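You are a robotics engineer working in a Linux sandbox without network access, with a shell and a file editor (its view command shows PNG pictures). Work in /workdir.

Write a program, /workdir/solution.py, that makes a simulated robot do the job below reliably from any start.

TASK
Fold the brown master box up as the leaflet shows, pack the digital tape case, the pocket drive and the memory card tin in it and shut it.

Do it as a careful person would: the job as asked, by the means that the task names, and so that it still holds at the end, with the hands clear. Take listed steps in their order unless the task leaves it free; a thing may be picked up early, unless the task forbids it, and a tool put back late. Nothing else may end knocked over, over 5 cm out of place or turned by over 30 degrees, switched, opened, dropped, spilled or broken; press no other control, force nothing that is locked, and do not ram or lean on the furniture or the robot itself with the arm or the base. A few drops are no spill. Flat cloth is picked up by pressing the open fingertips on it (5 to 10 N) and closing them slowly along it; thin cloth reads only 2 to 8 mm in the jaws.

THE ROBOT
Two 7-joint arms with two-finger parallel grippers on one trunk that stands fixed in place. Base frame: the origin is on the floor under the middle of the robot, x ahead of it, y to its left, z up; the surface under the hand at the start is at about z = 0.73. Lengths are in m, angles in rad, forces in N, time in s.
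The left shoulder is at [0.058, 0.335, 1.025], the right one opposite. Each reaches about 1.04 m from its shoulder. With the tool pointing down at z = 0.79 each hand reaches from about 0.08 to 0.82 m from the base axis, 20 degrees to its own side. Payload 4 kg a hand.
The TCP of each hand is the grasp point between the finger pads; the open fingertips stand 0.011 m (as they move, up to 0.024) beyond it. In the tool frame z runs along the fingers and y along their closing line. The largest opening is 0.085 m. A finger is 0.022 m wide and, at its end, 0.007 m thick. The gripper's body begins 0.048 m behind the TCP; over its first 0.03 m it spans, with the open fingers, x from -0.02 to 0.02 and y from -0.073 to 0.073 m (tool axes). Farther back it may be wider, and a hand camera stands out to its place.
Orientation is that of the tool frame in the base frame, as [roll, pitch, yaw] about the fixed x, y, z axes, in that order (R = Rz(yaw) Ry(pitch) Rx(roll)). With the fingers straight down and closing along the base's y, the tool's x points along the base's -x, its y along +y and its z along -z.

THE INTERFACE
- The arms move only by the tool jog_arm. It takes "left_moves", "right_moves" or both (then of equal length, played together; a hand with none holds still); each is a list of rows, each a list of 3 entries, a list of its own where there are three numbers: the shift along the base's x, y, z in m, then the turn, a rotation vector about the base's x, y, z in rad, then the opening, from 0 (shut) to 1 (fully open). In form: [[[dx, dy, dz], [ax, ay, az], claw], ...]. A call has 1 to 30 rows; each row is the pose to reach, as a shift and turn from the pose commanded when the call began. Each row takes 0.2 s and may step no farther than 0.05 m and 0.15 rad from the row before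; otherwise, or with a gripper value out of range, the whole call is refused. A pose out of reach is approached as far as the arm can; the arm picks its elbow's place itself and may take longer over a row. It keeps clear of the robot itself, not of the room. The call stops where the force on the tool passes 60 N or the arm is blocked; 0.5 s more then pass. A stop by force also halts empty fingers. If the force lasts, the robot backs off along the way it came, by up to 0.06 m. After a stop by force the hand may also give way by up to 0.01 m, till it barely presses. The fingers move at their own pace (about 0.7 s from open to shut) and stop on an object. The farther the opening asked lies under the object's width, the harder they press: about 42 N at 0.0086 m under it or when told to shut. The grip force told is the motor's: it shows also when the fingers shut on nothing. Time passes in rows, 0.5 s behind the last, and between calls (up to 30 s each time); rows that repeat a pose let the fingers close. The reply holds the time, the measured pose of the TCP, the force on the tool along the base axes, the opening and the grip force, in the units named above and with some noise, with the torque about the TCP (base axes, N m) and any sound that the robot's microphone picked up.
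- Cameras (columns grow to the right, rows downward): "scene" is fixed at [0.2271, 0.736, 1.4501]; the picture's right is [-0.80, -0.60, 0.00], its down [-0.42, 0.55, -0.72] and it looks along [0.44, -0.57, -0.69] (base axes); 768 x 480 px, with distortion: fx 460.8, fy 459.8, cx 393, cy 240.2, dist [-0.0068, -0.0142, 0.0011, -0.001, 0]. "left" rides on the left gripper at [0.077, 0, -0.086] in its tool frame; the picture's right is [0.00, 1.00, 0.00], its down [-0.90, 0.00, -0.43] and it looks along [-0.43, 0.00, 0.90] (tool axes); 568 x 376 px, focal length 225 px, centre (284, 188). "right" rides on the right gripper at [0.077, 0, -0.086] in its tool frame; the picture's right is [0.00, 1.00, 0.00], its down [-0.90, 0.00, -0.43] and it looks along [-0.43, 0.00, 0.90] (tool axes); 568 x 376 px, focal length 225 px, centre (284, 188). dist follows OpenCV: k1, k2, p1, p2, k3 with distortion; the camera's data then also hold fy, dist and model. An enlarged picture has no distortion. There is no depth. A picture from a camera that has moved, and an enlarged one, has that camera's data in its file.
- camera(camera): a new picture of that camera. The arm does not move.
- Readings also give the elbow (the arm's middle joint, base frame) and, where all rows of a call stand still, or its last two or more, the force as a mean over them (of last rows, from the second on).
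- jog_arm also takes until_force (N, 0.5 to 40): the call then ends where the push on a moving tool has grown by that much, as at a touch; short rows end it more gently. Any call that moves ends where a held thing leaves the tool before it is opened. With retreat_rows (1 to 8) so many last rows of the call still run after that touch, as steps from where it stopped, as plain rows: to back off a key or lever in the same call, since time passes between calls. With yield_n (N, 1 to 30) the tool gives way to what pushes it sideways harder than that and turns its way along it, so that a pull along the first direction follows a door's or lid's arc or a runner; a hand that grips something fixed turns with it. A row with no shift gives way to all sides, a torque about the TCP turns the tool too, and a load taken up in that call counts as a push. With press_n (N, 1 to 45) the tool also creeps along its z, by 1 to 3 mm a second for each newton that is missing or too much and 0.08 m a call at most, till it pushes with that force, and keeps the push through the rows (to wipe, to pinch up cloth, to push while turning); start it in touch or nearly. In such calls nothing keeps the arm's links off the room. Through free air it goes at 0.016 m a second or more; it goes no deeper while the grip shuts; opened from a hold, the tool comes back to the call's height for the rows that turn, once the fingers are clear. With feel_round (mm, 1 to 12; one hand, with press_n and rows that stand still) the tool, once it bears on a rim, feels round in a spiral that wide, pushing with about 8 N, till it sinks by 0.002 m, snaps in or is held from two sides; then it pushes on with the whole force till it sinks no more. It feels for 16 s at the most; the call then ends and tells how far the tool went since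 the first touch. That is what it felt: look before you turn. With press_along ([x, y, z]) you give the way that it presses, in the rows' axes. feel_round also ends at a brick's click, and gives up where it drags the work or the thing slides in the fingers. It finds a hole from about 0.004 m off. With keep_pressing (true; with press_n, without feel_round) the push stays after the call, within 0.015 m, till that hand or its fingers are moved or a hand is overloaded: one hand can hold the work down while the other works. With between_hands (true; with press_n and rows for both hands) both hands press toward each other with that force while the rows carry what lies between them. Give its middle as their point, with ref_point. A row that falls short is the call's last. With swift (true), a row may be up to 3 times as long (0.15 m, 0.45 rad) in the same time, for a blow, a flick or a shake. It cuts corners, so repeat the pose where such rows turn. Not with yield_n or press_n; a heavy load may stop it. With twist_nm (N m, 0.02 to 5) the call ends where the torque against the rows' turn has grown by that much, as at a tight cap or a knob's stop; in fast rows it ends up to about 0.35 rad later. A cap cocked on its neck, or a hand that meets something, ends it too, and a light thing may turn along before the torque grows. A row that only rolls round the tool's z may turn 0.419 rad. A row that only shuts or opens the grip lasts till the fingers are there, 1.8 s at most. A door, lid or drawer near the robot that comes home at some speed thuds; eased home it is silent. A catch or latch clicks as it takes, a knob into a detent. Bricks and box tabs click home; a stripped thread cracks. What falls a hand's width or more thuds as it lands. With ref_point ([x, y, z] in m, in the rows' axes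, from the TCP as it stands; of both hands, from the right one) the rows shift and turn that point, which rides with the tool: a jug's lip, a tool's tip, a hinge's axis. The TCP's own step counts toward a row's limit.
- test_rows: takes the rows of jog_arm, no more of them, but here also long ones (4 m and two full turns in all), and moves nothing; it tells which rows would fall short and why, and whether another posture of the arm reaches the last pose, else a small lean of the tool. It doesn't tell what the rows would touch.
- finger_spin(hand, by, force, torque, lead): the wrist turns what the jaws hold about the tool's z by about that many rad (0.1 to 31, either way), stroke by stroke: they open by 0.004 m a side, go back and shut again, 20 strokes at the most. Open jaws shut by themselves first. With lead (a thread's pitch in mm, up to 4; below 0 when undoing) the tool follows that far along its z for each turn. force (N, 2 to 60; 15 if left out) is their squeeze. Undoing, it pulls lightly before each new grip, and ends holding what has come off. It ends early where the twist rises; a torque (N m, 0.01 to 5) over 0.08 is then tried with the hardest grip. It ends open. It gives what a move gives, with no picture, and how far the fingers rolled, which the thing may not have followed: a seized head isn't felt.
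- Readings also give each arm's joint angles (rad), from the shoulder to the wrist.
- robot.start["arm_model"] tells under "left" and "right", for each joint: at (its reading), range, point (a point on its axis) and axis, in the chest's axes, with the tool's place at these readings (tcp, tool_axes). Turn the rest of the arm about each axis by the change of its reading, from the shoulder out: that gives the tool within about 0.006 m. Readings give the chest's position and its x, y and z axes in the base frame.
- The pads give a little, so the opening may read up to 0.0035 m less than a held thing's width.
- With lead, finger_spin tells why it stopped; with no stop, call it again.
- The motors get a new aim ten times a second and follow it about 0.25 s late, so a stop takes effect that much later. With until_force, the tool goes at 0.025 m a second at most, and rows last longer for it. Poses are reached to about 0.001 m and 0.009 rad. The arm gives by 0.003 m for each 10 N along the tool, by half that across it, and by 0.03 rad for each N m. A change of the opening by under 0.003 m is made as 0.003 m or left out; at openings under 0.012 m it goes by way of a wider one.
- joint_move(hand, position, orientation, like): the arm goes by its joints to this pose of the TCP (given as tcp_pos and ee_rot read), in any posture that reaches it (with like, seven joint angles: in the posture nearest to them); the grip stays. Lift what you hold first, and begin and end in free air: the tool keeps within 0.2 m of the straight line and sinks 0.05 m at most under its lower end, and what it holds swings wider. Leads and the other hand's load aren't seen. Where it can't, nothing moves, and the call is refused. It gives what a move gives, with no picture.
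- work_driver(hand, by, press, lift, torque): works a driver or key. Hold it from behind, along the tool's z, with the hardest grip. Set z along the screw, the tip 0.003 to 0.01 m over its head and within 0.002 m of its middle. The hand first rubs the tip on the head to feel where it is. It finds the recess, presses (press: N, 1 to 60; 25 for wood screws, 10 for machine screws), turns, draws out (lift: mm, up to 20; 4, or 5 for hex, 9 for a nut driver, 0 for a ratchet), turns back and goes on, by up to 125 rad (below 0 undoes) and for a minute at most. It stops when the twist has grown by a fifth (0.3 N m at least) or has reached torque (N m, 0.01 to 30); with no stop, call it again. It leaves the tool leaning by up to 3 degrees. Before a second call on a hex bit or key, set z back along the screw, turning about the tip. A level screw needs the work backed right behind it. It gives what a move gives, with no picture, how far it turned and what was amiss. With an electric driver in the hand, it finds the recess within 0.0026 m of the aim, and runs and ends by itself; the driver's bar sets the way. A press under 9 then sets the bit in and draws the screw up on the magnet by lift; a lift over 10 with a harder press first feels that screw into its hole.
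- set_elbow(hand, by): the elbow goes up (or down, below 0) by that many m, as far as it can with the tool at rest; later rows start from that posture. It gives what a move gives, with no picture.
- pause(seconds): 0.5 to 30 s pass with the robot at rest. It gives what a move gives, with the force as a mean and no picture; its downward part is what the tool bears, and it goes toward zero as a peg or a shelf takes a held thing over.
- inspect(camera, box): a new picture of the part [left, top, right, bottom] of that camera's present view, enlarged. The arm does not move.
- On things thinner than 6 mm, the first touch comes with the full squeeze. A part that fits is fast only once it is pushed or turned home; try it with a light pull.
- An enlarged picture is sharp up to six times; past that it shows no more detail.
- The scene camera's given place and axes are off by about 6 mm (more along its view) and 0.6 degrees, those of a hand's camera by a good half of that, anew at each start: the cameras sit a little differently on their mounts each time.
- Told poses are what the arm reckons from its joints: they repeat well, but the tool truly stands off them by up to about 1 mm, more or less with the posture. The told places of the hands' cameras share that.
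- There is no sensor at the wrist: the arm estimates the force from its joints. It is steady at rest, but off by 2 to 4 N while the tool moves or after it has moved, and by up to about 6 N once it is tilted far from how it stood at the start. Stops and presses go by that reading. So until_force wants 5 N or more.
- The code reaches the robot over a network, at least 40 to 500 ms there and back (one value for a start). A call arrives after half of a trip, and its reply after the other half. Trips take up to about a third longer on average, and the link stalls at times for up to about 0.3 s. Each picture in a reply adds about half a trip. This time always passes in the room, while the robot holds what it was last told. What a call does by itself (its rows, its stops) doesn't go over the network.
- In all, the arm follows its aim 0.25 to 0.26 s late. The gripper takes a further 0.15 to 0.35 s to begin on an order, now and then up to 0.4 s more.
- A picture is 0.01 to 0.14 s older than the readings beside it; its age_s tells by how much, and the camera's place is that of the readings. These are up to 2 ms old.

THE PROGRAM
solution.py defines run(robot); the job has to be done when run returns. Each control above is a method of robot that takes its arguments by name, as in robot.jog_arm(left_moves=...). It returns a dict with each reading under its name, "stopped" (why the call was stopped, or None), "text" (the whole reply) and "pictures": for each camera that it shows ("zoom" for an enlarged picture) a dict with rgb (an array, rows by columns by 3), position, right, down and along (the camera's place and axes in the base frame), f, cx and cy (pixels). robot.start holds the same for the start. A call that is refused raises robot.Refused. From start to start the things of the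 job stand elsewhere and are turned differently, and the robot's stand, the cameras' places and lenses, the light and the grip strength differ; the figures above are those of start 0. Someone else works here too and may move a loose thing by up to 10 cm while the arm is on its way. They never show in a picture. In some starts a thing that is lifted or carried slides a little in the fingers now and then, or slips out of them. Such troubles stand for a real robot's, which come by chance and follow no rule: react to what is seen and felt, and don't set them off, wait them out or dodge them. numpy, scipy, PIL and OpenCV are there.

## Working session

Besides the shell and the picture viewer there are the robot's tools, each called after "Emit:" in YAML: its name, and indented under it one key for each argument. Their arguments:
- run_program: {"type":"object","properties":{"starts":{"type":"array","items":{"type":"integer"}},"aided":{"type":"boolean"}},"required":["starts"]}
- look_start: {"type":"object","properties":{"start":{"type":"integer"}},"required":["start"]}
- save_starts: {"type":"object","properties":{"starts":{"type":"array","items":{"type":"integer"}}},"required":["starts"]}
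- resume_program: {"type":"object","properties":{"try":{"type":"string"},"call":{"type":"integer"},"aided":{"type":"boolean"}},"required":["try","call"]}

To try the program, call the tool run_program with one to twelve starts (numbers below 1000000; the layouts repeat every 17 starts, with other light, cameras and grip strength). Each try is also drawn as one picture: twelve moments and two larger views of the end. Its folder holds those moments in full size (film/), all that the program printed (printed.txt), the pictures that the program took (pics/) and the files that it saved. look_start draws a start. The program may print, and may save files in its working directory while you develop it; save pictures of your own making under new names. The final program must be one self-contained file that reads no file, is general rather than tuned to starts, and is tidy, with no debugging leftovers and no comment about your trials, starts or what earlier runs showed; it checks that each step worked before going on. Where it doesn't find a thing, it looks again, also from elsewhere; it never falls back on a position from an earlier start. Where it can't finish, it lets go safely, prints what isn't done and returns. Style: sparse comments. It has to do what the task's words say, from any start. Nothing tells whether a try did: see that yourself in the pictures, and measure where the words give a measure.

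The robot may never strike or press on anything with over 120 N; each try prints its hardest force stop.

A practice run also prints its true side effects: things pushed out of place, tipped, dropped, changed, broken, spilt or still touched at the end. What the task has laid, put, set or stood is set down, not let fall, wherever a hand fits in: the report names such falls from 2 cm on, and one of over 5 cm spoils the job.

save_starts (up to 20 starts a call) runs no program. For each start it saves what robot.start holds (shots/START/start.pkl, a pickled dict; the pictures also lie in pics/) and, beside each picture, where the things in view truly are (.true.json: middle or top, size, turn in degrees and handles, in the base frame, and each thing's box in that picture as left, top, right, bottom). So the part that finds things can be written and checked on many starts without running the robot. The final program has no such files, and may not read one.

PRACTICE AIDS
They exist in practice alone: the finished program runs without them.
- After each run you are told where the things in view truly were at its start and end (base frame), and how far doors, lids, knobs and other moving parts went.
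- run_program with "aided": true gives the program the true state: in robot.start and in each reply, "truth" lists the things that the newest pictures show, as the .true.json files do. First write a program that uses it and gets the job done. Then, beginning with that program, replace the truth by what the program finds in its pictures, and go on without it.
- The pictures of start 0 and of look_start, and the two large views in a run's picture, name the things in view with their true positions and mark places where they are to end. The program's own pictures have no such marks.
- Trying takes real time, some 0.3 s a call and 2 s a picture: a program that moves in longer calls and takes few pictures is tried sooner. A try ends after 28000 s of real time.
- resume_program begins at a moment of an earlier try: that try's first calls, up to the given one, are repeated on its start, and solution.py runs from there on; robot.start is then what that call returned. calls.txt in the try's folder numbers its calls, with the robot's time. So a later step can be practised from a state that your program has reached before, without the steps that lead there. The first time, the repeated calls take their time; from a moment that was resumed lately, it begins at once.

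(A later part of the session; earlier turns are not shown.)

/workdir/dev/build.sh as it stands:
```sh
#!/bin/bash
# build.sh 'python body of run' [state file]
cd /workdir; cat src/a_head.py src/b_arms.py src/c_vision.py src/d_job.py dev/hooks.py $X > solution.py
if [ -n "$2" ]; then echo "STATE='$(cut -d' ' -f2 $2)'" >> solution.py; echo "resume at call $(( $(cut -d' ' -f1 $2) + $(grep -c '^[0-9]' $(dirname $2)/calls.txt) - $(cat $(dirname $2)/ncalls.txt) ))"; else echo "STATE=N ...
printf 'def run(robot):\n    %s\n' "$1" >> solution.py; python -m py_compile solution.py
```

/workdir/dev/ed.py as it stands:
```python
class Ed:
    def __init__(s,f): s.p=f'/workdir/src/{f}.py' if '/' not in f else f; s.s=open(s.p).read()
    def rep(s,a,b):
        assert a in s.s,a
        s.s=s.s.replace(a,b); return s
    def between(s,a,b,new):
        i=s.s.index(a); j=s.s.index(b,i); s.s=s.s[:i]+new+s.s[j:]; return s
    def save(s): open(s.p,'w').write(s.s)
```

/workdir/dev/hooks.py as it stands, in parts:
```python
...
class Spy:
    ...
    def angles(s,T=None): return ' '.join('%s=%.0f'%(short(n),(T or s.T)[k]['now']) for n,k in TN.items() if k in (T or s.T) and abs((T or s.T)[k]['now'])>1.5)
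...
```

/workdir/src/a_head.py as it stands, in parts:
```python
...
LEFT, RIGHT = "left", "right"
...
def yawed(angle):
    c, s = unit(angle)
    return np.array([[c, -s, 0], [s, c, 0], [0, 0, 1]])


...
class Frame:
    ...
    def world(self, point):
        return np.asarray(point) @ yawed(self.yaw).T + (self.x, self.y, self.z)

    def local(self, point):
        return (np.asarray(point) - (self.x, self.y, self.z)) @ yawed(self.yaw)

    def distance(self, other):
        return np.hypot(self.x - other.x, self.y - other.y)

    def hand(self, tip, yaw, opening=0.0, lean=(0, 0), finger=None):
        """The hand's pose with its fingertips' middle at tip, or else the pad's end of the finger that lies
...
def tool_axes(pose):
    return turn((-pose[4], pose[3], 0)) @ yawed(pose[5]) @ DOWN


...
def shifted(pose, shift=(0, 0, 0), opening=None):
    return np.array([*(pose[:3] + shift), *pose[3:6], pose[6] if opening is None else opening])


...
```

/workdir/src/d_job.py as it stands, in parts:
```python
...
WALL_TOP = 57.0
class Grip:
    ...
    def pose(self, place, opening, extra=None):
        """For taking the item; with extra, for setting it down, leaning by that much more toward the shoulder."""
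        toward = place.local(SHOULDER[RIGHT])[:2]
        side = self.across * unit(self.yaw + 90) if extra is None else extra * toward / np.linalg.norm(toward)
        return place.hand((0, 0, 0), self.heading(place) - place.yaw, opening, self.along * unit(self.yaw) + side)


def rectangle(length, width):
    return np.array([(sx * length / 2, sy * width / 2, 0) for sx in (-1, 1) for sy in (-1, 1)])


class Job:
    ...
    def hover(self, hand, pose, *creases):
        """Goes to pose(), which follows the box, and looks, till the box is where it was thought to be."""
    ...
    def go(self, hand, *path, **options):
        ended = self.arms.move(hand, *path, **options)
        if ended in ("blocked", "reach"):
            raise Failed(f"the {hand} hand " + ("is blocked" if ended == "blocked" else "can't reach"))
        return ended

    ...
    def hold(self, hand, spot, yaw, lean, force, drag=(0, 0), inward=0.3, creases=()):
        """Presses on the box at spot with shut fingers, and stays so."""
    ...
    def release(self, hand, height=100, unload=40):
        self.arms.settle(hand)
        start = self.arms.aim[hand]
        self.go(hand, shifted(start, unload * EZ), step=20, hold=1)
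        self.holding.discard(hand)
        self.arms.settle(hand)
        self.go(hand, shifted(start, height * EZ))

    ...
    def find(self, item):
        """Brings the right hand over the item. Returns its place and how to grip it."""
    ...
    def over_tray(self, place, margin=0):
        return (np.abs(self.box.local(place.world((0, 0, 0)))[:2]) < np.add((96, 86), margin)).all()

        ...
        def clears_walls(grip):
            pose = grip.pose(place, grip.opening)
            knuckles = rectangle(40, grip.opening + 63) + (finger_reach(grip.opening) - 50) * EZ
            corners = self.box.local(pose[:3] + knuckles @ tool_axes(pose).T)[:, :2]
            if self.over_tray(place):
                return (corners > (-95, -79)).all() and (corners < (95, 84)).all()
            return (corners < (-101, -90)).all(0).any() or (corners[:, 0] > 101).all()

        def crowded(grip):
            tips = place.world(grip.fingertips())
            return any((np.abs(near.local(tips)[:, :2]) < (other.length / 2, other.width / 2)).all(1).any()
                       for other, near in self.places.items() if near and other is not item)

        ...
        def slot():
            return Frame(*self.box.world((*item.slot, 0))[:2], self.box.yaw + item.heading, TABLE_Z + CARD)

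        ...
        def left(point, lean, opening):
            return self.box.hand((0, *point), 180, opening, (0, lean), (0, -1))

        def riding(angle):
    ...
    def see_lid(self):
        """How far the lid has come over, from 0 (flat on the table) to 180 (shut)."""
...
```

Emit:
resume_program:
  try: "065_start23"
  call: 273
  aided: true

```text
start 23: the program ran to its end; ended at 1012 s after 377 calls; force stops 0; side effects: mb tin was dropped, not set down; memory card tin was let fall 8 cm into its place; picture: runs/069_start23/film.png
truly, at the start (base frame, m): brown master box middle [0.66, 0.211, 0.731], turned 20.0 degrees; digital tape case middle [0.524, -0.097, 0.747], turned 88.0 degrees; brown master box inside top [0.66, 0.213, 0.733], turned 20.0 degrees; pocket drive middle [0.612, -0.1, 0.747], turned 88.0 degrees; memory card tin middle [0.7, -0.103, 0.747], turned 88.0 degrees; brown master box left back ear middle [0.506, 0.275, 0.731], turned to 0.0 degrees (shut 90.0, open 0.0); brown master box back wall middle [0.622, 0.318, 0.731], turned to -0.0 degrees (shut 90.0, open 0.0); brown master box left side middle [0.545, 0.169, 0.731], turned to 0.0 degrees (shut 90.0, open 0.0); brown master box left lid wing middle [0.478, 0.384, 0.731], turned to 0.0 degrees (shut 90.0, open 0.0); brown master box lid middle [0.585, 0.419, 0.731], turned to 0.0 degrees (shut 90.0, open 0.0); brown master box right back ear middle [0.738, 0.359, 0.731], turned to 0.0 degrees (shut 90.0, open 0.0); brown master box right lid wing middle [0.689, 0.461, 0.731], turned to 0.0 degrees (shut 90.0, open 0.0); brown master box right side middle [0.776, 0.253, 0.731], turned to 0.0 degrees (shut 90.0, open 0.0); brown master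 box left front ear middle [0.583, 0.063, 0.731], turned to -0.0 degrees (shut 90.0, open 0.0); brown master box front wall middle [0.699, 0.105, 0.731], turned to -0.0 degrees (shut 90.0, open 0.0); brown master box lid flap middle [0.549, 0.516, 0.731], turned to 0.0 degrees (shut 90.0, open 0.0)
truly, at the end (base frame, m): brown master box middle [0.543, 0.092, 0.731], turned -1.0 degrees; digital tape case middle [0.542, 0.141, 0.741], turned -179.0 degrees; brown master box inside top [0.543, 0.094, 0.733], turned -1.0 degrees; pocket drive middle [0.516, 0.072, 0.741], turned -90.0 degrees; memory card tin middle [0.569, 0.072, 0.741], turned 88.0 degrees; brown master box lid flap middle [0.546, 0.365, 0.868], turned to 52.5 degrees (shut 90.0, open 0.0); brown master box lid middle [0.545, 0.293, 0.803], turned to -1.2 degrees (shut 90.0, open 0.0); brown master box left lid wing middle [0.453, 0.286, 0.822], turned to 90.1 degrees (shut 90.0, open 0.0); brown master box right lid wing middle [0.637, 0.284, 0.822], turned to 91.0 degrees (shut 90.0, open 0.0); brown master box wall top middle [0.541, 0.009, 0.785], turned to 84.9 degrees (shut 90.0, open 0.0); masters board middle [0.613, -0.1, 0.734], turned 88.0 degrees; brown master box front wall middle [0.541, 0.006, 0.758], turned to 89.5 degrees (shut 90.0, open 0.0); brown master box inner wall middle [0.541, 0.013, 0.759], turned to 94.3 degrees (shut 90.0, open 0.0); brown master box right front ear middle [0.609, 0.008, 0.758], turned to 89.6 degrees (shut 90.0, open 0.0); brown master box back wall middle [0.544, 0.201, 0.746], turned to 32.8 degrees (shut 90.0, open 0.0); brown master box left back ear middle [0.476, 0.179, 0.758], turned to 84.2 degrees (shut 90.0, open 0.0)
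truly, parts that move: brown master box left back ear turns from 90 (shut) to 0 (open) degrees: 0 at the start, 0 to 84.3 on the way, 84.2 at the end; brown master box back wall turns from 90 (shut) to 0 (open) degrees: -0 at the start, -0 to 32.8 on the way, 32.8 at the end; brown master box left side turns from 90 (shut) to 0 (open) degrees: 0 at the start, 0 to 89.2 on the way, 89.1 at the end; brown master box left lid wing turns from 90 (shut) to 0 (open) degrees: 0 at the start, 0 to 90.1 on the way, 90.1 at the end; brown master box lid turns from 90 (shut) to 0 (open) degrees: 0 at the start, -1.2 to 0 on the way, -1.2 at the end; brown master box right back ear turns from 90 (shut) to 0 (open) degrees: 0 at the start, 0 to 84.2 on the way, 84.1 at the end; brown master box right lid wing turns from 90 (shut) to 0 (open) degrees: 0 at the start, 0 to 91 on the way, 91 at the end; brown master box right side turns from 90 (shut) to 0 (open) degrees: 0 at the start, 0 to 89.1 on the way, 89.1 at the end
11] 88 seen [ 27 -20] -92 (0, 0, 20)  memo q0.84 true [ 27 -20  11] 88 seen [ 27 -20] -92 (0, 0, 20)  memo q0.86 true [ 27 -20  11] 88 seen [ 27 -20] -92 (0, 0, 20)Trouble: the memory card tin doesn't stay in the box
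  memo q0.86 true [ 27 -21  11] 88 seen [ 27 -21] -92 (0, 0, 20)  memo q0.84 true [ 27 -21  11] 88 seen [ 27 -21] -92 (0, 0, 20)  memo q0.84 true [ 27 -21  11] 88 seen [ 27 -21] -92 (0, 0, 20)  memo q0.85 true [ 27 -21  11] 88 seen [ 27 -21] -92 (0, 0, 20)  memo q0.85 true [ 27 -21  11] 88 seen [ 27 -21] -93 (0, 0, 20)  memo q0.85 true [ 27 -21  11] 88 seen [ 27 -21] -92 (0, 0, 20)  memo q0.86 true [ 27 -21  11] 88 seen [ 27 -21] -92 (0, 0, 20)  memo q0.87 true [ 27 -21  11] 88 seen [ 27 -21] -92 (0, 0, 20)  memo q0.86 true [ 27 -21  11] 88 seen [ 27 -21] -92 (0, 0, 20)  memo q0.86 true [ 27 -21  11] 88 seen [ 27 -21] -92 (0, 0, 20)Trouble: the memory card tin doesn't stay in the box
  memo q0.86 true [ 27 -21  11] 88 seen [ 27 -21] -92 (0, 0, 20)  memo q0.85 true [ 27 -21  11] 88 seen [ 27 -21] -92 (0, 0, 20)  memo q0.85 true [ 27 -21  11] 88 seen [ 27 -21] -92 (0, 0, 20)  memo q0.86 true [ 27 -21  11] 88 seen [ 27 -21] -92 (0, 0, 20)  memo q0.86 true [ 27 -21  11] 88 seen [ 27 -21] -92 (0, 0, 20)  memo q0.86 true [ 27 -21  11] 88 seen [ 27 -21] -92 (0, 0, 20)  memo q0.86 true [ 27 -21  11] 88 seen [ 27 -21] -92 (0, 0, 20)  memo q0.85 true [ 27 -21  11] 88 seen [ 27 -21] -93 (0, 0, 20)  memo q0.87 true [ 27 -21  11] 88 seen [ 27 -21] -93 (0, 0, 20)  memo q0.83 true [ 27 -21  11] 88 seen [ 27 -21] -92 (0, 0, 20)Trouble: the memory card tin doesn't stay in the box
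  memo q0.84 true [ 27 -21  11] 88 seen [ 27 -21] -93 (0, 0, 20)  memo q0.86 true [ 27 -21  11] 88 seen [ 27 -21] -92 (0, 0, 20)  memo q0.85 true [ 27 -21  11] 88 seen [ 27 -21] -92 (0, 0, 20)  memo q0.86 true [ 27 -21  11] 88 seen [ 27 -21] -92 (0, 0, 20)  memo q0.85 true [ 27 -21  11] 88 seen [ 27 -21] -92 (0, 0, 20)  memo q0.87 true [ 27 -21  11] 88 seen [ 27 -21] -92 (0, 0, 20)  memo q0.85 true [ 27 -21  11] 88 seen [ 27 -21] -93 (0, 0, 20)  memo q0.87 true [ 27 -21  11] 88 seen [ 27 -21] -92 (0, 0, 20)  memo q0.84 true [ 27 -21  11] 88 seen [ 27 -21] -92 (0, 0, 20)  memo q0.85 true [ 27 -21  11] 88 seen [ 27 -21] -92 (0, 0, 20)Trouble: the memory card tin doesn't stay in the box
FAILED in pack2 call 370 Failed("the memory card tin doesn't stay in the box")
[('<lambda>', 1413), ('pack', 1255)]
END FW=90 WT=85 IW=94 BW=33 LF=52 LS=89 LLW=90 LFE=90 LBE=84 RS=89 RLW=91 RFE=90 RBE=84
```

```bash
cd /workdir; head -c 1700 runs/069_start23/printed.txt
```

```text
 s0.71 s0.72 s0.67  digi q0.75 true [ -18 -190   17] 88 seen [ -17 -193] -92 (0, 0, 20) DROP  digi q0.33 s0.55 s0.68 s0.62  digi q0.72 true [-48 -12  11] -162 seen [-47 -10] 16 (0, 0, 10) o10,2 q0.18  digi q0.84 true [-1 49 11] -179 seen [-1 47] 2 (270, 0, 20) [9] c60 F4 ;  pock q0.85 true [  73 -191   17] 88 seen [  73 -193] -92 (0, 0, 20) DROP  pock q0.81  pock q0.77 true [   6 -152   17] -86 seen [   7 -154] -86 (0, 0, 20) o3,0 q0.57  pock q0.89 true [-31 -25  11] -91 seen [-32 -26] 89 (180, 0, 20) [10] c94 F3 ;  memo q0.79 true [ 161 -193   17] 88 seen [ 161 -195] -92 (0, 0, 20) DROP  memo q0.00 s0.66 s0.69 s0.69  memo q0.85 true [ 27 -20  11] 88 seen [ 27 -20] -92 (0, 0, 20)  memo q0.87 true [ 27 -20  11] 88 seen [ 27 -20] -92 (0, 0, 20)  memo q0.86 true [ 27 -20  11] 88 seen [ 27 -20] -92 (0, 0, 20)  memo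 q0.86 true [ 27 -20  11] 88 seen [ 27 -20] -92 (0, 0, 20)  memo q0.87 true [ 27 -20  11] 88 seen [ 27 -20] -92 (0, 0, 20)  memo q0.86 true [ 27 -20  11] 88 seen [ 27 -20] -92 (0, 0, 20)  memo q0.87 true [ 27 -20  11] 88 seen [ 27 -20] -92 (0, 0, 20)  memo q0.84 true [ 27 -20  11] 88 seen [ 27 -20] -92 (0, 0, 20)  memo q0.86 true [ 27 -20  11] 88 seen [ 27 -20] -92 (0, 0, 20)Trouble: the memory card tin doesn't stay in the box
  memo q0.86 true [ 27 -21  11] 88 seen [ 27 -21] -92 (0, 0, 20)  memo q0.84 true [ 27 -21  11] 88 seen [ 27 -21] -92 (0, 0, 20)  memo q0.84 true [ 27 -21  11] 88 seen [ 27 -21] -92 (0, 0, 20)  memo q0.85 true [ 27 -21  11] 88 seen [ 27 -21] -92 (0, 0, 20)  memo q0.85 true [ 27 -21  11] 88 seen [ 27 -21] -93 (0, 0, 20)  memo q0.85 true [ 27 -21  11] 88 seen [ 27 -21] -92 (0, 0, 20)  memo q0.86 true [ 27 -21  11] 88 seen [ 27 -21] -92 (0, 0, 20
```

```bash
cd /workdir; python - <<'E'
import sys; sys.path.insert(0,'dev')
from ed import Ed
e=Ed('d_job')
e.rep('''                return (corners > (-95, -79)).all() and (corners < (95, 84)).all()
''','''                return (corners > (-95, -79)).all() and (corners < (95, 84)).all() and not crowded(grip)
''')
e.rep('def clears_walls(grip)','def has_room(grip)').rep('if clears_walls(grip)','if has_room(grip)')
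e.save()
E
sed -i "s/print(' true',np.round(e).astype(int),'%.0f'%t\['yaw'\],'seen'.*; return r/print('',np.round(e).astype(int),'%.0f'%t['yaw'],r[1] and (r[1].yaw,r[1].along,r[1].play),end=''); return r/" dev/x3.py
X=dev/x3.py dev/build.sh 'job,spy=drive(robot,[dropper([(-50,-40,40),(30,-60,70),(-10,-20,30)])]+STEPS[9:13],STATE)' runs/065_start23/state_lower_tray.txt
```

```text
resume at call 273
```

Emit:
resume_program:
  try: "065_start23"
  call: 273
  aided: true

```text
start 23: the program ran to its end; ended at 1023 s after 348 calls; force stops 0; side effects: mb tape was dropped, not set down; picture: runs/070_start23/film.png
truly, at the start (base frame, m): brown master box middle [0.66, 0.211, 0.731], turned 20.0 degrees; digital tape case middle [0.524, -0.097, 0.747], turned 88.0 degrees; brown master box inside top [0.66, 0.213, 0.733], turned 20.0 degrees; pocket drive middle [0.612, -0.1, 0.747], turned 88.0 degrees; memory card tin middle [0.7, -0.103, 0.747], turned 88.0 degrees; brown master box left back ear middle [0.506, 0.275, 0.731], turned to 0.0 degrees (shut 90.0, open 0.0); brown master box back wall middle [0.622, 0.318, 0.731], turned to -0.0 degrees (shut 90.0, open 0.0); brown master box left side middle [0.545, 0.169, 0.731], turned to 0.0 degrees (shut 90.0, open 0.0); brown master box left lid wing middle [0.478, 0.384, 0.731], turned to 0.0 degrees (shut 90.0, open 0.0); brown master box lid middle [0.585, 0.419, 0.731], turned to 0.0 degrees (shut 90.0, open 0.0); brown master box right back ear middle [0.738, 0.359, 0.731], turned to 0.0 degrees (shut 90.0, open 0.0); brown master box right lid wing middle [0.689, 0.461, 0.731], turned to 0.0 degrees (shut 90.0, open 0.0); brown master box right side middle [0.776, 0.253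, 0.731], turned to 0.0 degrees (shut 90.0, open 0.0); brown master box left front ear middle [0.583, 0.063, 0.731], turned to -0.0 degrees (shut 90.0, open 0.0); brown master box front wall middle [0.699, 0.105, 0.731], turned to -0.0 degrees (shut 90.0, open 0.0); brown master box lid flap middle [0.549, 0.516, 0.731], turned to 0.0 degrees (shut 90.0, open 0.0)
truly, at the end (base frame, m): brown master box middle [0.544, 0.093, 0.731], turned -1.0 degrees; digital tape case middle [0.544, 0.144, 0.741], turned 179.0 degrees; brown master box inside top [0.544, 0.094, 0.733], turned -1.0 degrees; pocket drive middle [0.612, -0.1, 0.747], turned 88.0 degrees; memory card tin middle [0.7, -0.103, 0.747], turned 88.0 degrees; brown master box lid flap middle [0.547, 0.365, 0.868], turned to 52.5 degrees (shut 90.0, open 0.0); brown master box lid middle [0.546, 0.293, 0.803], turned to -1.2 degrees (shut 90.0, open 0.0); brown master box left lid wing middle [0.454, 0.287, 0.822], turned to 90.1 degrees (shut 90.0, open 0.0); brown master box right lid wing middle [0.638, 0.285, 0.822], turned to 91.0 degrees (shut 90.0, open 0.0); brown master box wall top middle [0.543, 0.009, 0.785], turned to 84.9 degrees (shut 90.0, open 0.0); masters board middle [0.612, -0.1, 0.734], turned 88.0 degrees; brown master box front wall middle [0.543, 0.006, 0.758], turned to 89.5 degrees (shut 90.0, open 0.0); brown master box inner wall middle [0.543, 0.013, 0.759], turned to 94.3 degrees (shut 90.0, open 0.0); brown master box right front ear middle [0.611, 0.009, 0.758], turned to 89.6 degrees (shut 90.0, open 0.0); brown master box back wall middle [0.545, 0.202, 0.746], turned to 32.8 degrees (shut 90.0, open 0.0); brown master box left back ear middle [0.477, 0.18, 0.758],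 turned to 84.2 degrees (shut 90.0, open 0.0)
truly, parts that move: brown master box left back ear turns from 90 (shut) to 0 (open) degrees: 0 at the start, 0 to 84.3 on the way, 84.2 at the end; brown master box back wall turns from 90 (shut) to 0 (open) degrees: -0 at the start, -0 to 32.8 on the way, 32.8 at the end; brown master box left side turns from 90 (shut) to 0 (open) degrees: 0 at the start, 0 to 89.2 on the way, 89.1 at the end; brown master box left lid wing turns from 90 (shut) to 0 (open) degrees: 0 at the start, 0 to 90.1 on the way, 90.1 at the end; brown master box lid turns from 90 (shut) to 0 (open) degrees: 0 at the start, -1.2 to 0 on the way, -1.2 at the end; brown master box right back ear turns from 90 (shut) to 0 (open) degrees: 0 at the start, 0 to 84.2 on the way, 84.1 at the end; brown master box right lid wing turns from 90 (shut) to 0 (open) degrees: 0 at the start, 0 to 91 on the way, 91 at the end; brown master box right side turns from 90 (shut) to 0 (open) degrees: 0 at the start, 0 to 89.1 on the way, 89.1 at the end
 s0.71 s0.73 s0.68  digi q0.74 [ -18 -190   17] 88 (0, 0, 20) DROP  digi q0.30 s0.41 s0.68 s0.64 s0.51 s0.74 s0.69  digi q0.72 [-45 -33  11] -153 None  digi q0.88 [-1 47 11] -178 (270, 0, 20)  digi q0.87 [-1 50 11] -179 (270, 0, 20)  digi q0.87 [-1 51 11] -179 (270, 0, 20)  digi q0.86 [ 0 51 11] -179 (270, 0, 20)  digi q0.86 [ 0 51 11] -179 (270, 0, 20)  digi q0.87 [-1 50 11] -179 (270, 0, 20)  digi q0.87 [-1 50 11] -179 (270, 0, 20)  digi q0.87 [ 0 51 11] -179 (270, 0, 20)Trouble: the digital tape case doesn't stay in the box
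  digi q0.87 [ 0 50 11] -179 (270, 0, 20)  digi q0.88 [-1 50 11] -179 (270, 0, 20)  digi q0.87 [-1 49 11] -179 (270, 0, 20)  digi q0.86 [-1 49 11] -179 (270, 0, 20)  digi q0.88 [-2 49 11] -179 (270, 0, 20)  digi q0.85 [ 0 51 11] -180 (270, 0, 20)  digi q0.87 [-1 50 11] 180 (270, 0, 20)  digi q0.89 [-1 50 11] 180 (270, 0, 20)  digi q0.87 [-1 50 11] 180 (270, 0, 20)  digi q0.87 [-1 50 11] 180 (270, 0, 20)Trouble: the digital tape case doesn't stay in the box
  digi q0.88 [-1 50 11] 179 (270, 0, 20)  digi q0.88 [-1 50 11] 180 (270, 0, 20)  digi q0.87 [-1 50 11] 179 (270, 0, 20)  digi q0.88 [ 1 50 11] 179 (270, 0, 20)  digi q0.87 [ 1 49 11] 179 (270, 0, 20)  digi q0.86 [ 1 50 11] 179 (270, 0, 20)  digi q0.87 [ 1 49 11] 179 (270, 0, 20)  digi q0.87 [ 1 49 11] 179 (270, 0, 20)  digi q0.84 [ 1 49 11] 179 (270, 0, 20)  digi q0.87 [ 2 50 11] 179 (270, 0, 20)Trouble: the digital tape case doesn't stay in the box
  digi q0.87 [ 1 50 11] 179 (270, 0, 20)  digi q0.87 [ 0 49 11] 179 (270, 0, 20)  digi q0.86 [ 0 51 11] 179 (270, 0, 20)  digi q0.87 [ 0 50 11] 179 (270, 0, 20)  digi q0.86 [ 0 51 11] 179 (270, 0, 20)  digi q0.87 [ 1 51 11] 179 (270, 0, 20)  digi q0.86 [ 0 51 11] 179 (270, 0, 20)  digi q0.87 [ 0 49 11] 179 (270, 0, 20)  digi q0.88 [ 0 49 11] 179 (270, 0, 20)  digi q0.88 [ 0 49 11] 179 (270, 0, 20)Trouble: the digital tape case doesn't stay in the box
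FAILED in pack0 call 341 Failed("the digital tape case doesn't stay in the box")
[('<lambda>', 1413), ('pack', 1255)]
END FW=90 WT=85 IW=94 BW=33 LF=52 LS=89 LLW=90 LFE=90 LBE=84 RS=89 RLW=91 RFE=90 RBE=84
```

```bash
cd /workdir; python - <<'E'
import sys; sys.path.insert(0,'dev')
from ed import Ed
e=Ed('d_job')
e.rep('''            corners = self.box.local(pose[:3] + knuckles @ tool_axes(pose).T)[:, :2]
            if self.over_tray(place):
                return (corners > (-95, -79)).all() and (corners < (95, 84)).all() and not crowded(grip)
            return (corners < (-101, -90)).all(0).any() or (corners[:, 0] > 101).all()
''','''            x, y, _ = self.box.local(pose[:3] + knuckles @ tool_axes(pose).T).T
            if self.over_tray(place):
                between_ears = (np.abs(x) < 34) & (y < 135)
                return ((np.abs(x) < 95) & (y > -79) & ((y < 84) | between_ears)).all() and not crowded(grip)
            return (y < -90).all() or (x < -101).all() or (x > 101).all()
''')
e.rep('''        for _ in range(10):
            place, grip = self.find(item)
            corners = self.box.local(place.world(rectangle(item.length, item.width)))[:, :2]
            if set_down and place.distance(slot()) < 10 and (corners > (-86, -74)).all() and (corners < (86, 84)).all():
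                return
''','''        for tries in range(10):
            place, grip = self.find(item)
            corners = self.box.local(place.world(rectangle(item.length, item.width)))[:, :2]
            inside = (corners > (-86, -74)).all() and (corners < (86, 84)).all()
            if inside and (set_down and place.distance(slot()) < 10 or tries > 6):
                return
''')
e.save()
E
X=dev/x3.py dev/build.sh 'job,spy=drive(robot,[dropper([(-50,-40,40),(30,-60,70),(-10,-20,30)])]+STEPS[9:13],STATE)' runs/065_start23/state_lower_tray.txt
```

```text
resume at call 273
```

Emit:
resume_program:
  try: "065_start23"
  call: 273
  aided: true

```text
start 23: the program ran to its end; ended at 857 s after 258 calls; force stops 0; side effects: none; picture: runs/071_start23/film.png
truly, at the start (base frame, m): brown master box middle [0.66, 0.211, 0.731], turned 20.0 degrees; digital tape case middle [0.524, -0.097, 0.747], turned 88.0 degrees; brown master box inside top [0.66, 0.213, 0.733], turned 20.0 degrees; pocket drive middle [0.612, -0.1, 0.747], turned 88.0 degrees; memory card tin middle [0.7, -0.103, 0.747], turned 88.0 degrees; brown master box left back ear middle [0.506, 0.275, 0.731], turned to 0.0 degrees (shut 90.0, open 0.0); brown master box back wall middle [0.622, 0.318, 0.731], turned to -0.0 degrees (shut 90.0, open 0.0); brown master box left side middle [0.545, 0.169, 0.731], turned to 0.0 degrees (shut 90.0, open 0.0); brown master box left lid wing middle [0.478, 0.384, 0.731], turned to 0.0 degrees (shut 90.0, open 0.0); brown master box lid middle [0.585, 0.419, 0.731], turned to 0.0 degrees (shut 90.0, open 0.0); brown master box right back ear middle [0.738, 0.359, 0.731], turned to 0.0 degrees (shut 90.0, open 0.0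); brown master box right lid wing middle [0.689, 0.461, 0.731], turned to 0.0 degrees (shut 90.0, open 0.0); brown master box right side middle [0.776, 0.253, 0.731], turned to 0.0 degrees (shut 90.0, open 0.0); brown master box left front ear middle [0.583, 0.063, 0.731], turned to -0.0 degrees (shut 90.0, open 0.0); brown master box front wall middle [0.699, 0.105, 0.731], turned to -0.0 degrees (shut 90.0, open 0.0); brown master box lid flap middle [0.549, 0.516, 0.731], turned to 0.0 degrees (shut 90.0, open 0.0)
truly, at the end (base frame, m): brown master box middle [0.544, 0.093, 0.731], turned -1.0 degrees; digital tape case middle [0.545, 0.14, 0.741], turned 180.0 degrees; brown master box inside top [0.544, 0.094, 0.733], turned -1.0 degrees; pocket drive middle [0.512, 0.067, 0.741], turned 89.0 degrees; memory card tin middle [0.578, 0.065, 0.741], turned 90.0 degrees; brown master box lid flap middle [0.547, 0.405, 0.776], turned to 52.5 degrees (shut 90.0, open 0.0); brown master box left lid wing middle [0.454, 0.315, 0.769], turned to 90.1 degrees (shut 90.0, open 0.0); brown master box right lid wing middle [0.638, 0.313, 0.769], turned to 91.0 degrees (shut 90.0, open 0.0); brown master box lid middle [0.546, 0.313, 0.748], turned to -1.5 degrees (shut 90.0, open 0.0); brown master box wall top middle [0.543, 0.009, 0.785], turned to 88.3 degrees (shut 90.0, open 0.0); masters board middle [0.613, -0.1, 0.734], turned 88.0 degrees; brown master box front wall middle [0.543, 0.006, 0.758], turned to 89.5 degrees (shut 90.0, open 0.0); brown master box inner wall middle [0.543, 0.013, 0.759], turned to 90.9 degrees (shut 90.0, open 0.0); brown master box back wall middle [0.545, 0.206, 0.735], turned to 8.0 degrees (shut 90.0, open 0.0); brown master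 box left back ear middle [0.477, 0.179, 0.758], turned to 83.9 degrees (shut 90.0, open 0.0); brown master box right back ear middle [0.612, 0.178, 0.758], turned to 83.5 degrees (shut 90.0, open 0.0)
truly, parts that move: brown master box left back ear turns from 90 (shut) to 0 (open) degrees: 0 at the start, 0 to 84.3 on the way, 83.9 at the end; brown master box back wall turns from 90 (shut) to 0 (open) degrees: -0 at the start, -0 to 32.8 on the way, 8 at the end; brown master box left side turns from 90 (shut) to 0 (open) degrees: 0 at the start, 0 to 89.2 on the way, 89.2 at the end; brown master box left lid wing turns from 90 (shut) to 0 (open) degrees: 0 at the start, 0 to 90.1 on the way, 90.1 at the end; brown master box lid turns from 90 (shut) to 0 (open) degrees: 0 at the start, -1.5 to 0 on the way, -1.5 at the end; brown master box right back ear turns from 90 (shut) to 0 (open) degrees: 0 at the start, 0 to 84.2 on the way, 83.5 at the end; brown master box right lid wing turns from 90 (shut) to 0 (open) degrees: 0 at the start, 0 to 91 on the way, 91 at the end; brown master box right side turns from 90 (shut) to 0 (open) degrees: 0 at the start, 0 to 89.2 on the way, 89.2 at the end
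 s0.72 s0.72 s0.72  digi q0.74 [ -18 -190   17] 88 (0, 0, 20) DROP  digi q0.31 s0.42 s0.69 s0.65 s0.50 s0.72 s0.69  digi q0.70 [-45 -34  11] -154 None  digi q0.90 [-2 49 11] -178 (0, 0, 20)Trouble: the box can't be made out
  digi q0.90 [ 0 48 11] 180 (0, 0, 20) o2,1 q0.53  digi q0.86 [ 1 48 11] 180 (0, 0, 20) [9] c99 F5 ;  pock q0.84 [  71 -191   17] 88 (0, 0, 20) DROP  pock q0.00 s0.64 s0.69 s0.64  pock q0.88 [ 45 -14  11] 165 (0, 0, 10) o6,0 q0.61  pock q0.87 [-33 -27  11] 90 (180, 0, 10) [10] c146 F3 ;  memo q0.79 [ 158 -195   17] 88 (0, 0, 20) DROP  memo q0.00 s0.65 s0.75 s0.65  memo q0.85 [ 34 -33  11] 113 (0, 0, 10) o4,0 q0.50  memo q0.83 [ 34 -27  11] 90 (180, 0, 20) [11] c193 F3 ;Trouble: the box can't be made out
Trouble: the box can't be made out
Trouble: the box can't be made out
Trouble: the box can't be made out
FAILED in shut call 251 Failed("the box can't be made out")
[('look', 643)]
END FW=90 WT=88 IW=91 BW=8 LF=52 LS=89 LLW=90 LFE=90 LBE=84 RS=89 RLW=91 RFE=90 RBE=84
```

```bash
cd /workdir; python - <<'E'
import sys; sys.path.insert(0,'dev')
from ed import Ed
e=Ed('d_job')
e.rep('''            return any((np.abs(near.local(tips)[:, :2]) < (other.length / 2, other.width / 2)).all(1).any()
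                       for other, near in self.places.items() if near and other is not item)
''','''            on_back_wall = self.over_tray(place) and self.box.local(tips)[:, 1].max() > 94
            return on_back_wall or any((np.abs(near.local(tips)[:, :2]) < (other.length / 2, other.width / 2)).all(1).any()
                                       for other, near in self.places.items() if near and other is not item)
''')
e.rep('''        self.go(LEFT, self.box.hand((0, 60, 250), 180), self.box.hand((0, 330, 260), 180),''','''        self.last_bent = "back"
        self.go(LEFT, self.box.hand((0, 60, 250), 180), self.box.hand((0, 330, 260), 180),''')
e.rep("for angle in (0, 30, 60, 85)]","for angle in (0, 15, 30, 60, 85)]")
e.rep("np.interp(angle, (33, 60, 90, 120, 135), (33, 56, 78, 88, 90))","np.interp(angle, (0, 33, 60, 90, 120, 135), (0, 33, 56, 78, 88, 90))")
e.between('''        start = self.box.angles["back"] + self.box.angles["lid"]
        self.go(RIGHT, self.box.hand((0, -190, 170)''','''        if self.holding:
            self.release(RIGHT, 15, 30)''','''        self.go(RIGHT, self.box.hand((0, -190, 170), -20, 0, (0, -25)))
        if self.lid_angle() < 125:
            self.hold(RIGHT, (0, -71, WALL_TOP + 5), 0, (0, -42), 30, inward=0, creases=("back",))
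        if self.lid_angle() < 48:
            self.hover(LEFT, lambda: left((340, 200), 42, 0), "back")
            under = riding(max(self.lid_angle(), 8))
            self.go(LEFT, *(shifted(under, yawed(self.box.yaw) @ (0, y, -3)) for y in (37, 9)))
            start = self.lid_angle() + 5
        else:
            start = min(self.lid_angle(), 160) - 12
            self.go(LEFT, shifted(riding(start), -90 * tool_axes(riding(start))[:, 2]), riding(start))
        pause = max(start + 5, 135)
        self.go(LEFT, *map(riding, [*np.arange(start, pause, 5), pause]), hold=1)
''')
e.rep("np.linspace(max(135, min(start, 160)), 160, 6)","np.linspace(pause, 160, 6)")
e.rep('''    def close_lid(self):''','''    def lid_angle(self):
        """How far the lid has come over, from 0 (flat on the table) to 180 (shut)."""
        return self.box.angles["back"] + self.box.angles["lid"]

    def close_lid(self):''')
e.rep('''        """How far the lid has come over, from 0 (flat on the table) to 180 (shut)."""
        self.go(RIGHT, self.box.hand((0, -190, 130)''','''        self.go(RIGHT, self.box.hand((0, -190, 130)''')
e.rep('''        return self.box.angles["back"] + self.box.angles["lid"]

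    def shut(self):''','''
    def shut(self):''')
e.rep('''            if self.see_lid() > 175:''','''            self.see_lid()
            if self.lid_angle() > 175:''')
e.save()
E
cat >> dev/x3.py <<'E'
def lb(job,spy): job.last_bent='back'
E
X=dev/x3.py dev/build.sh 'job,spy=drive(robot,[lb]+STEPS[12:13],STATE)' runs/071_start23/state_pack2.txt
```

```text
resume at call 466
```

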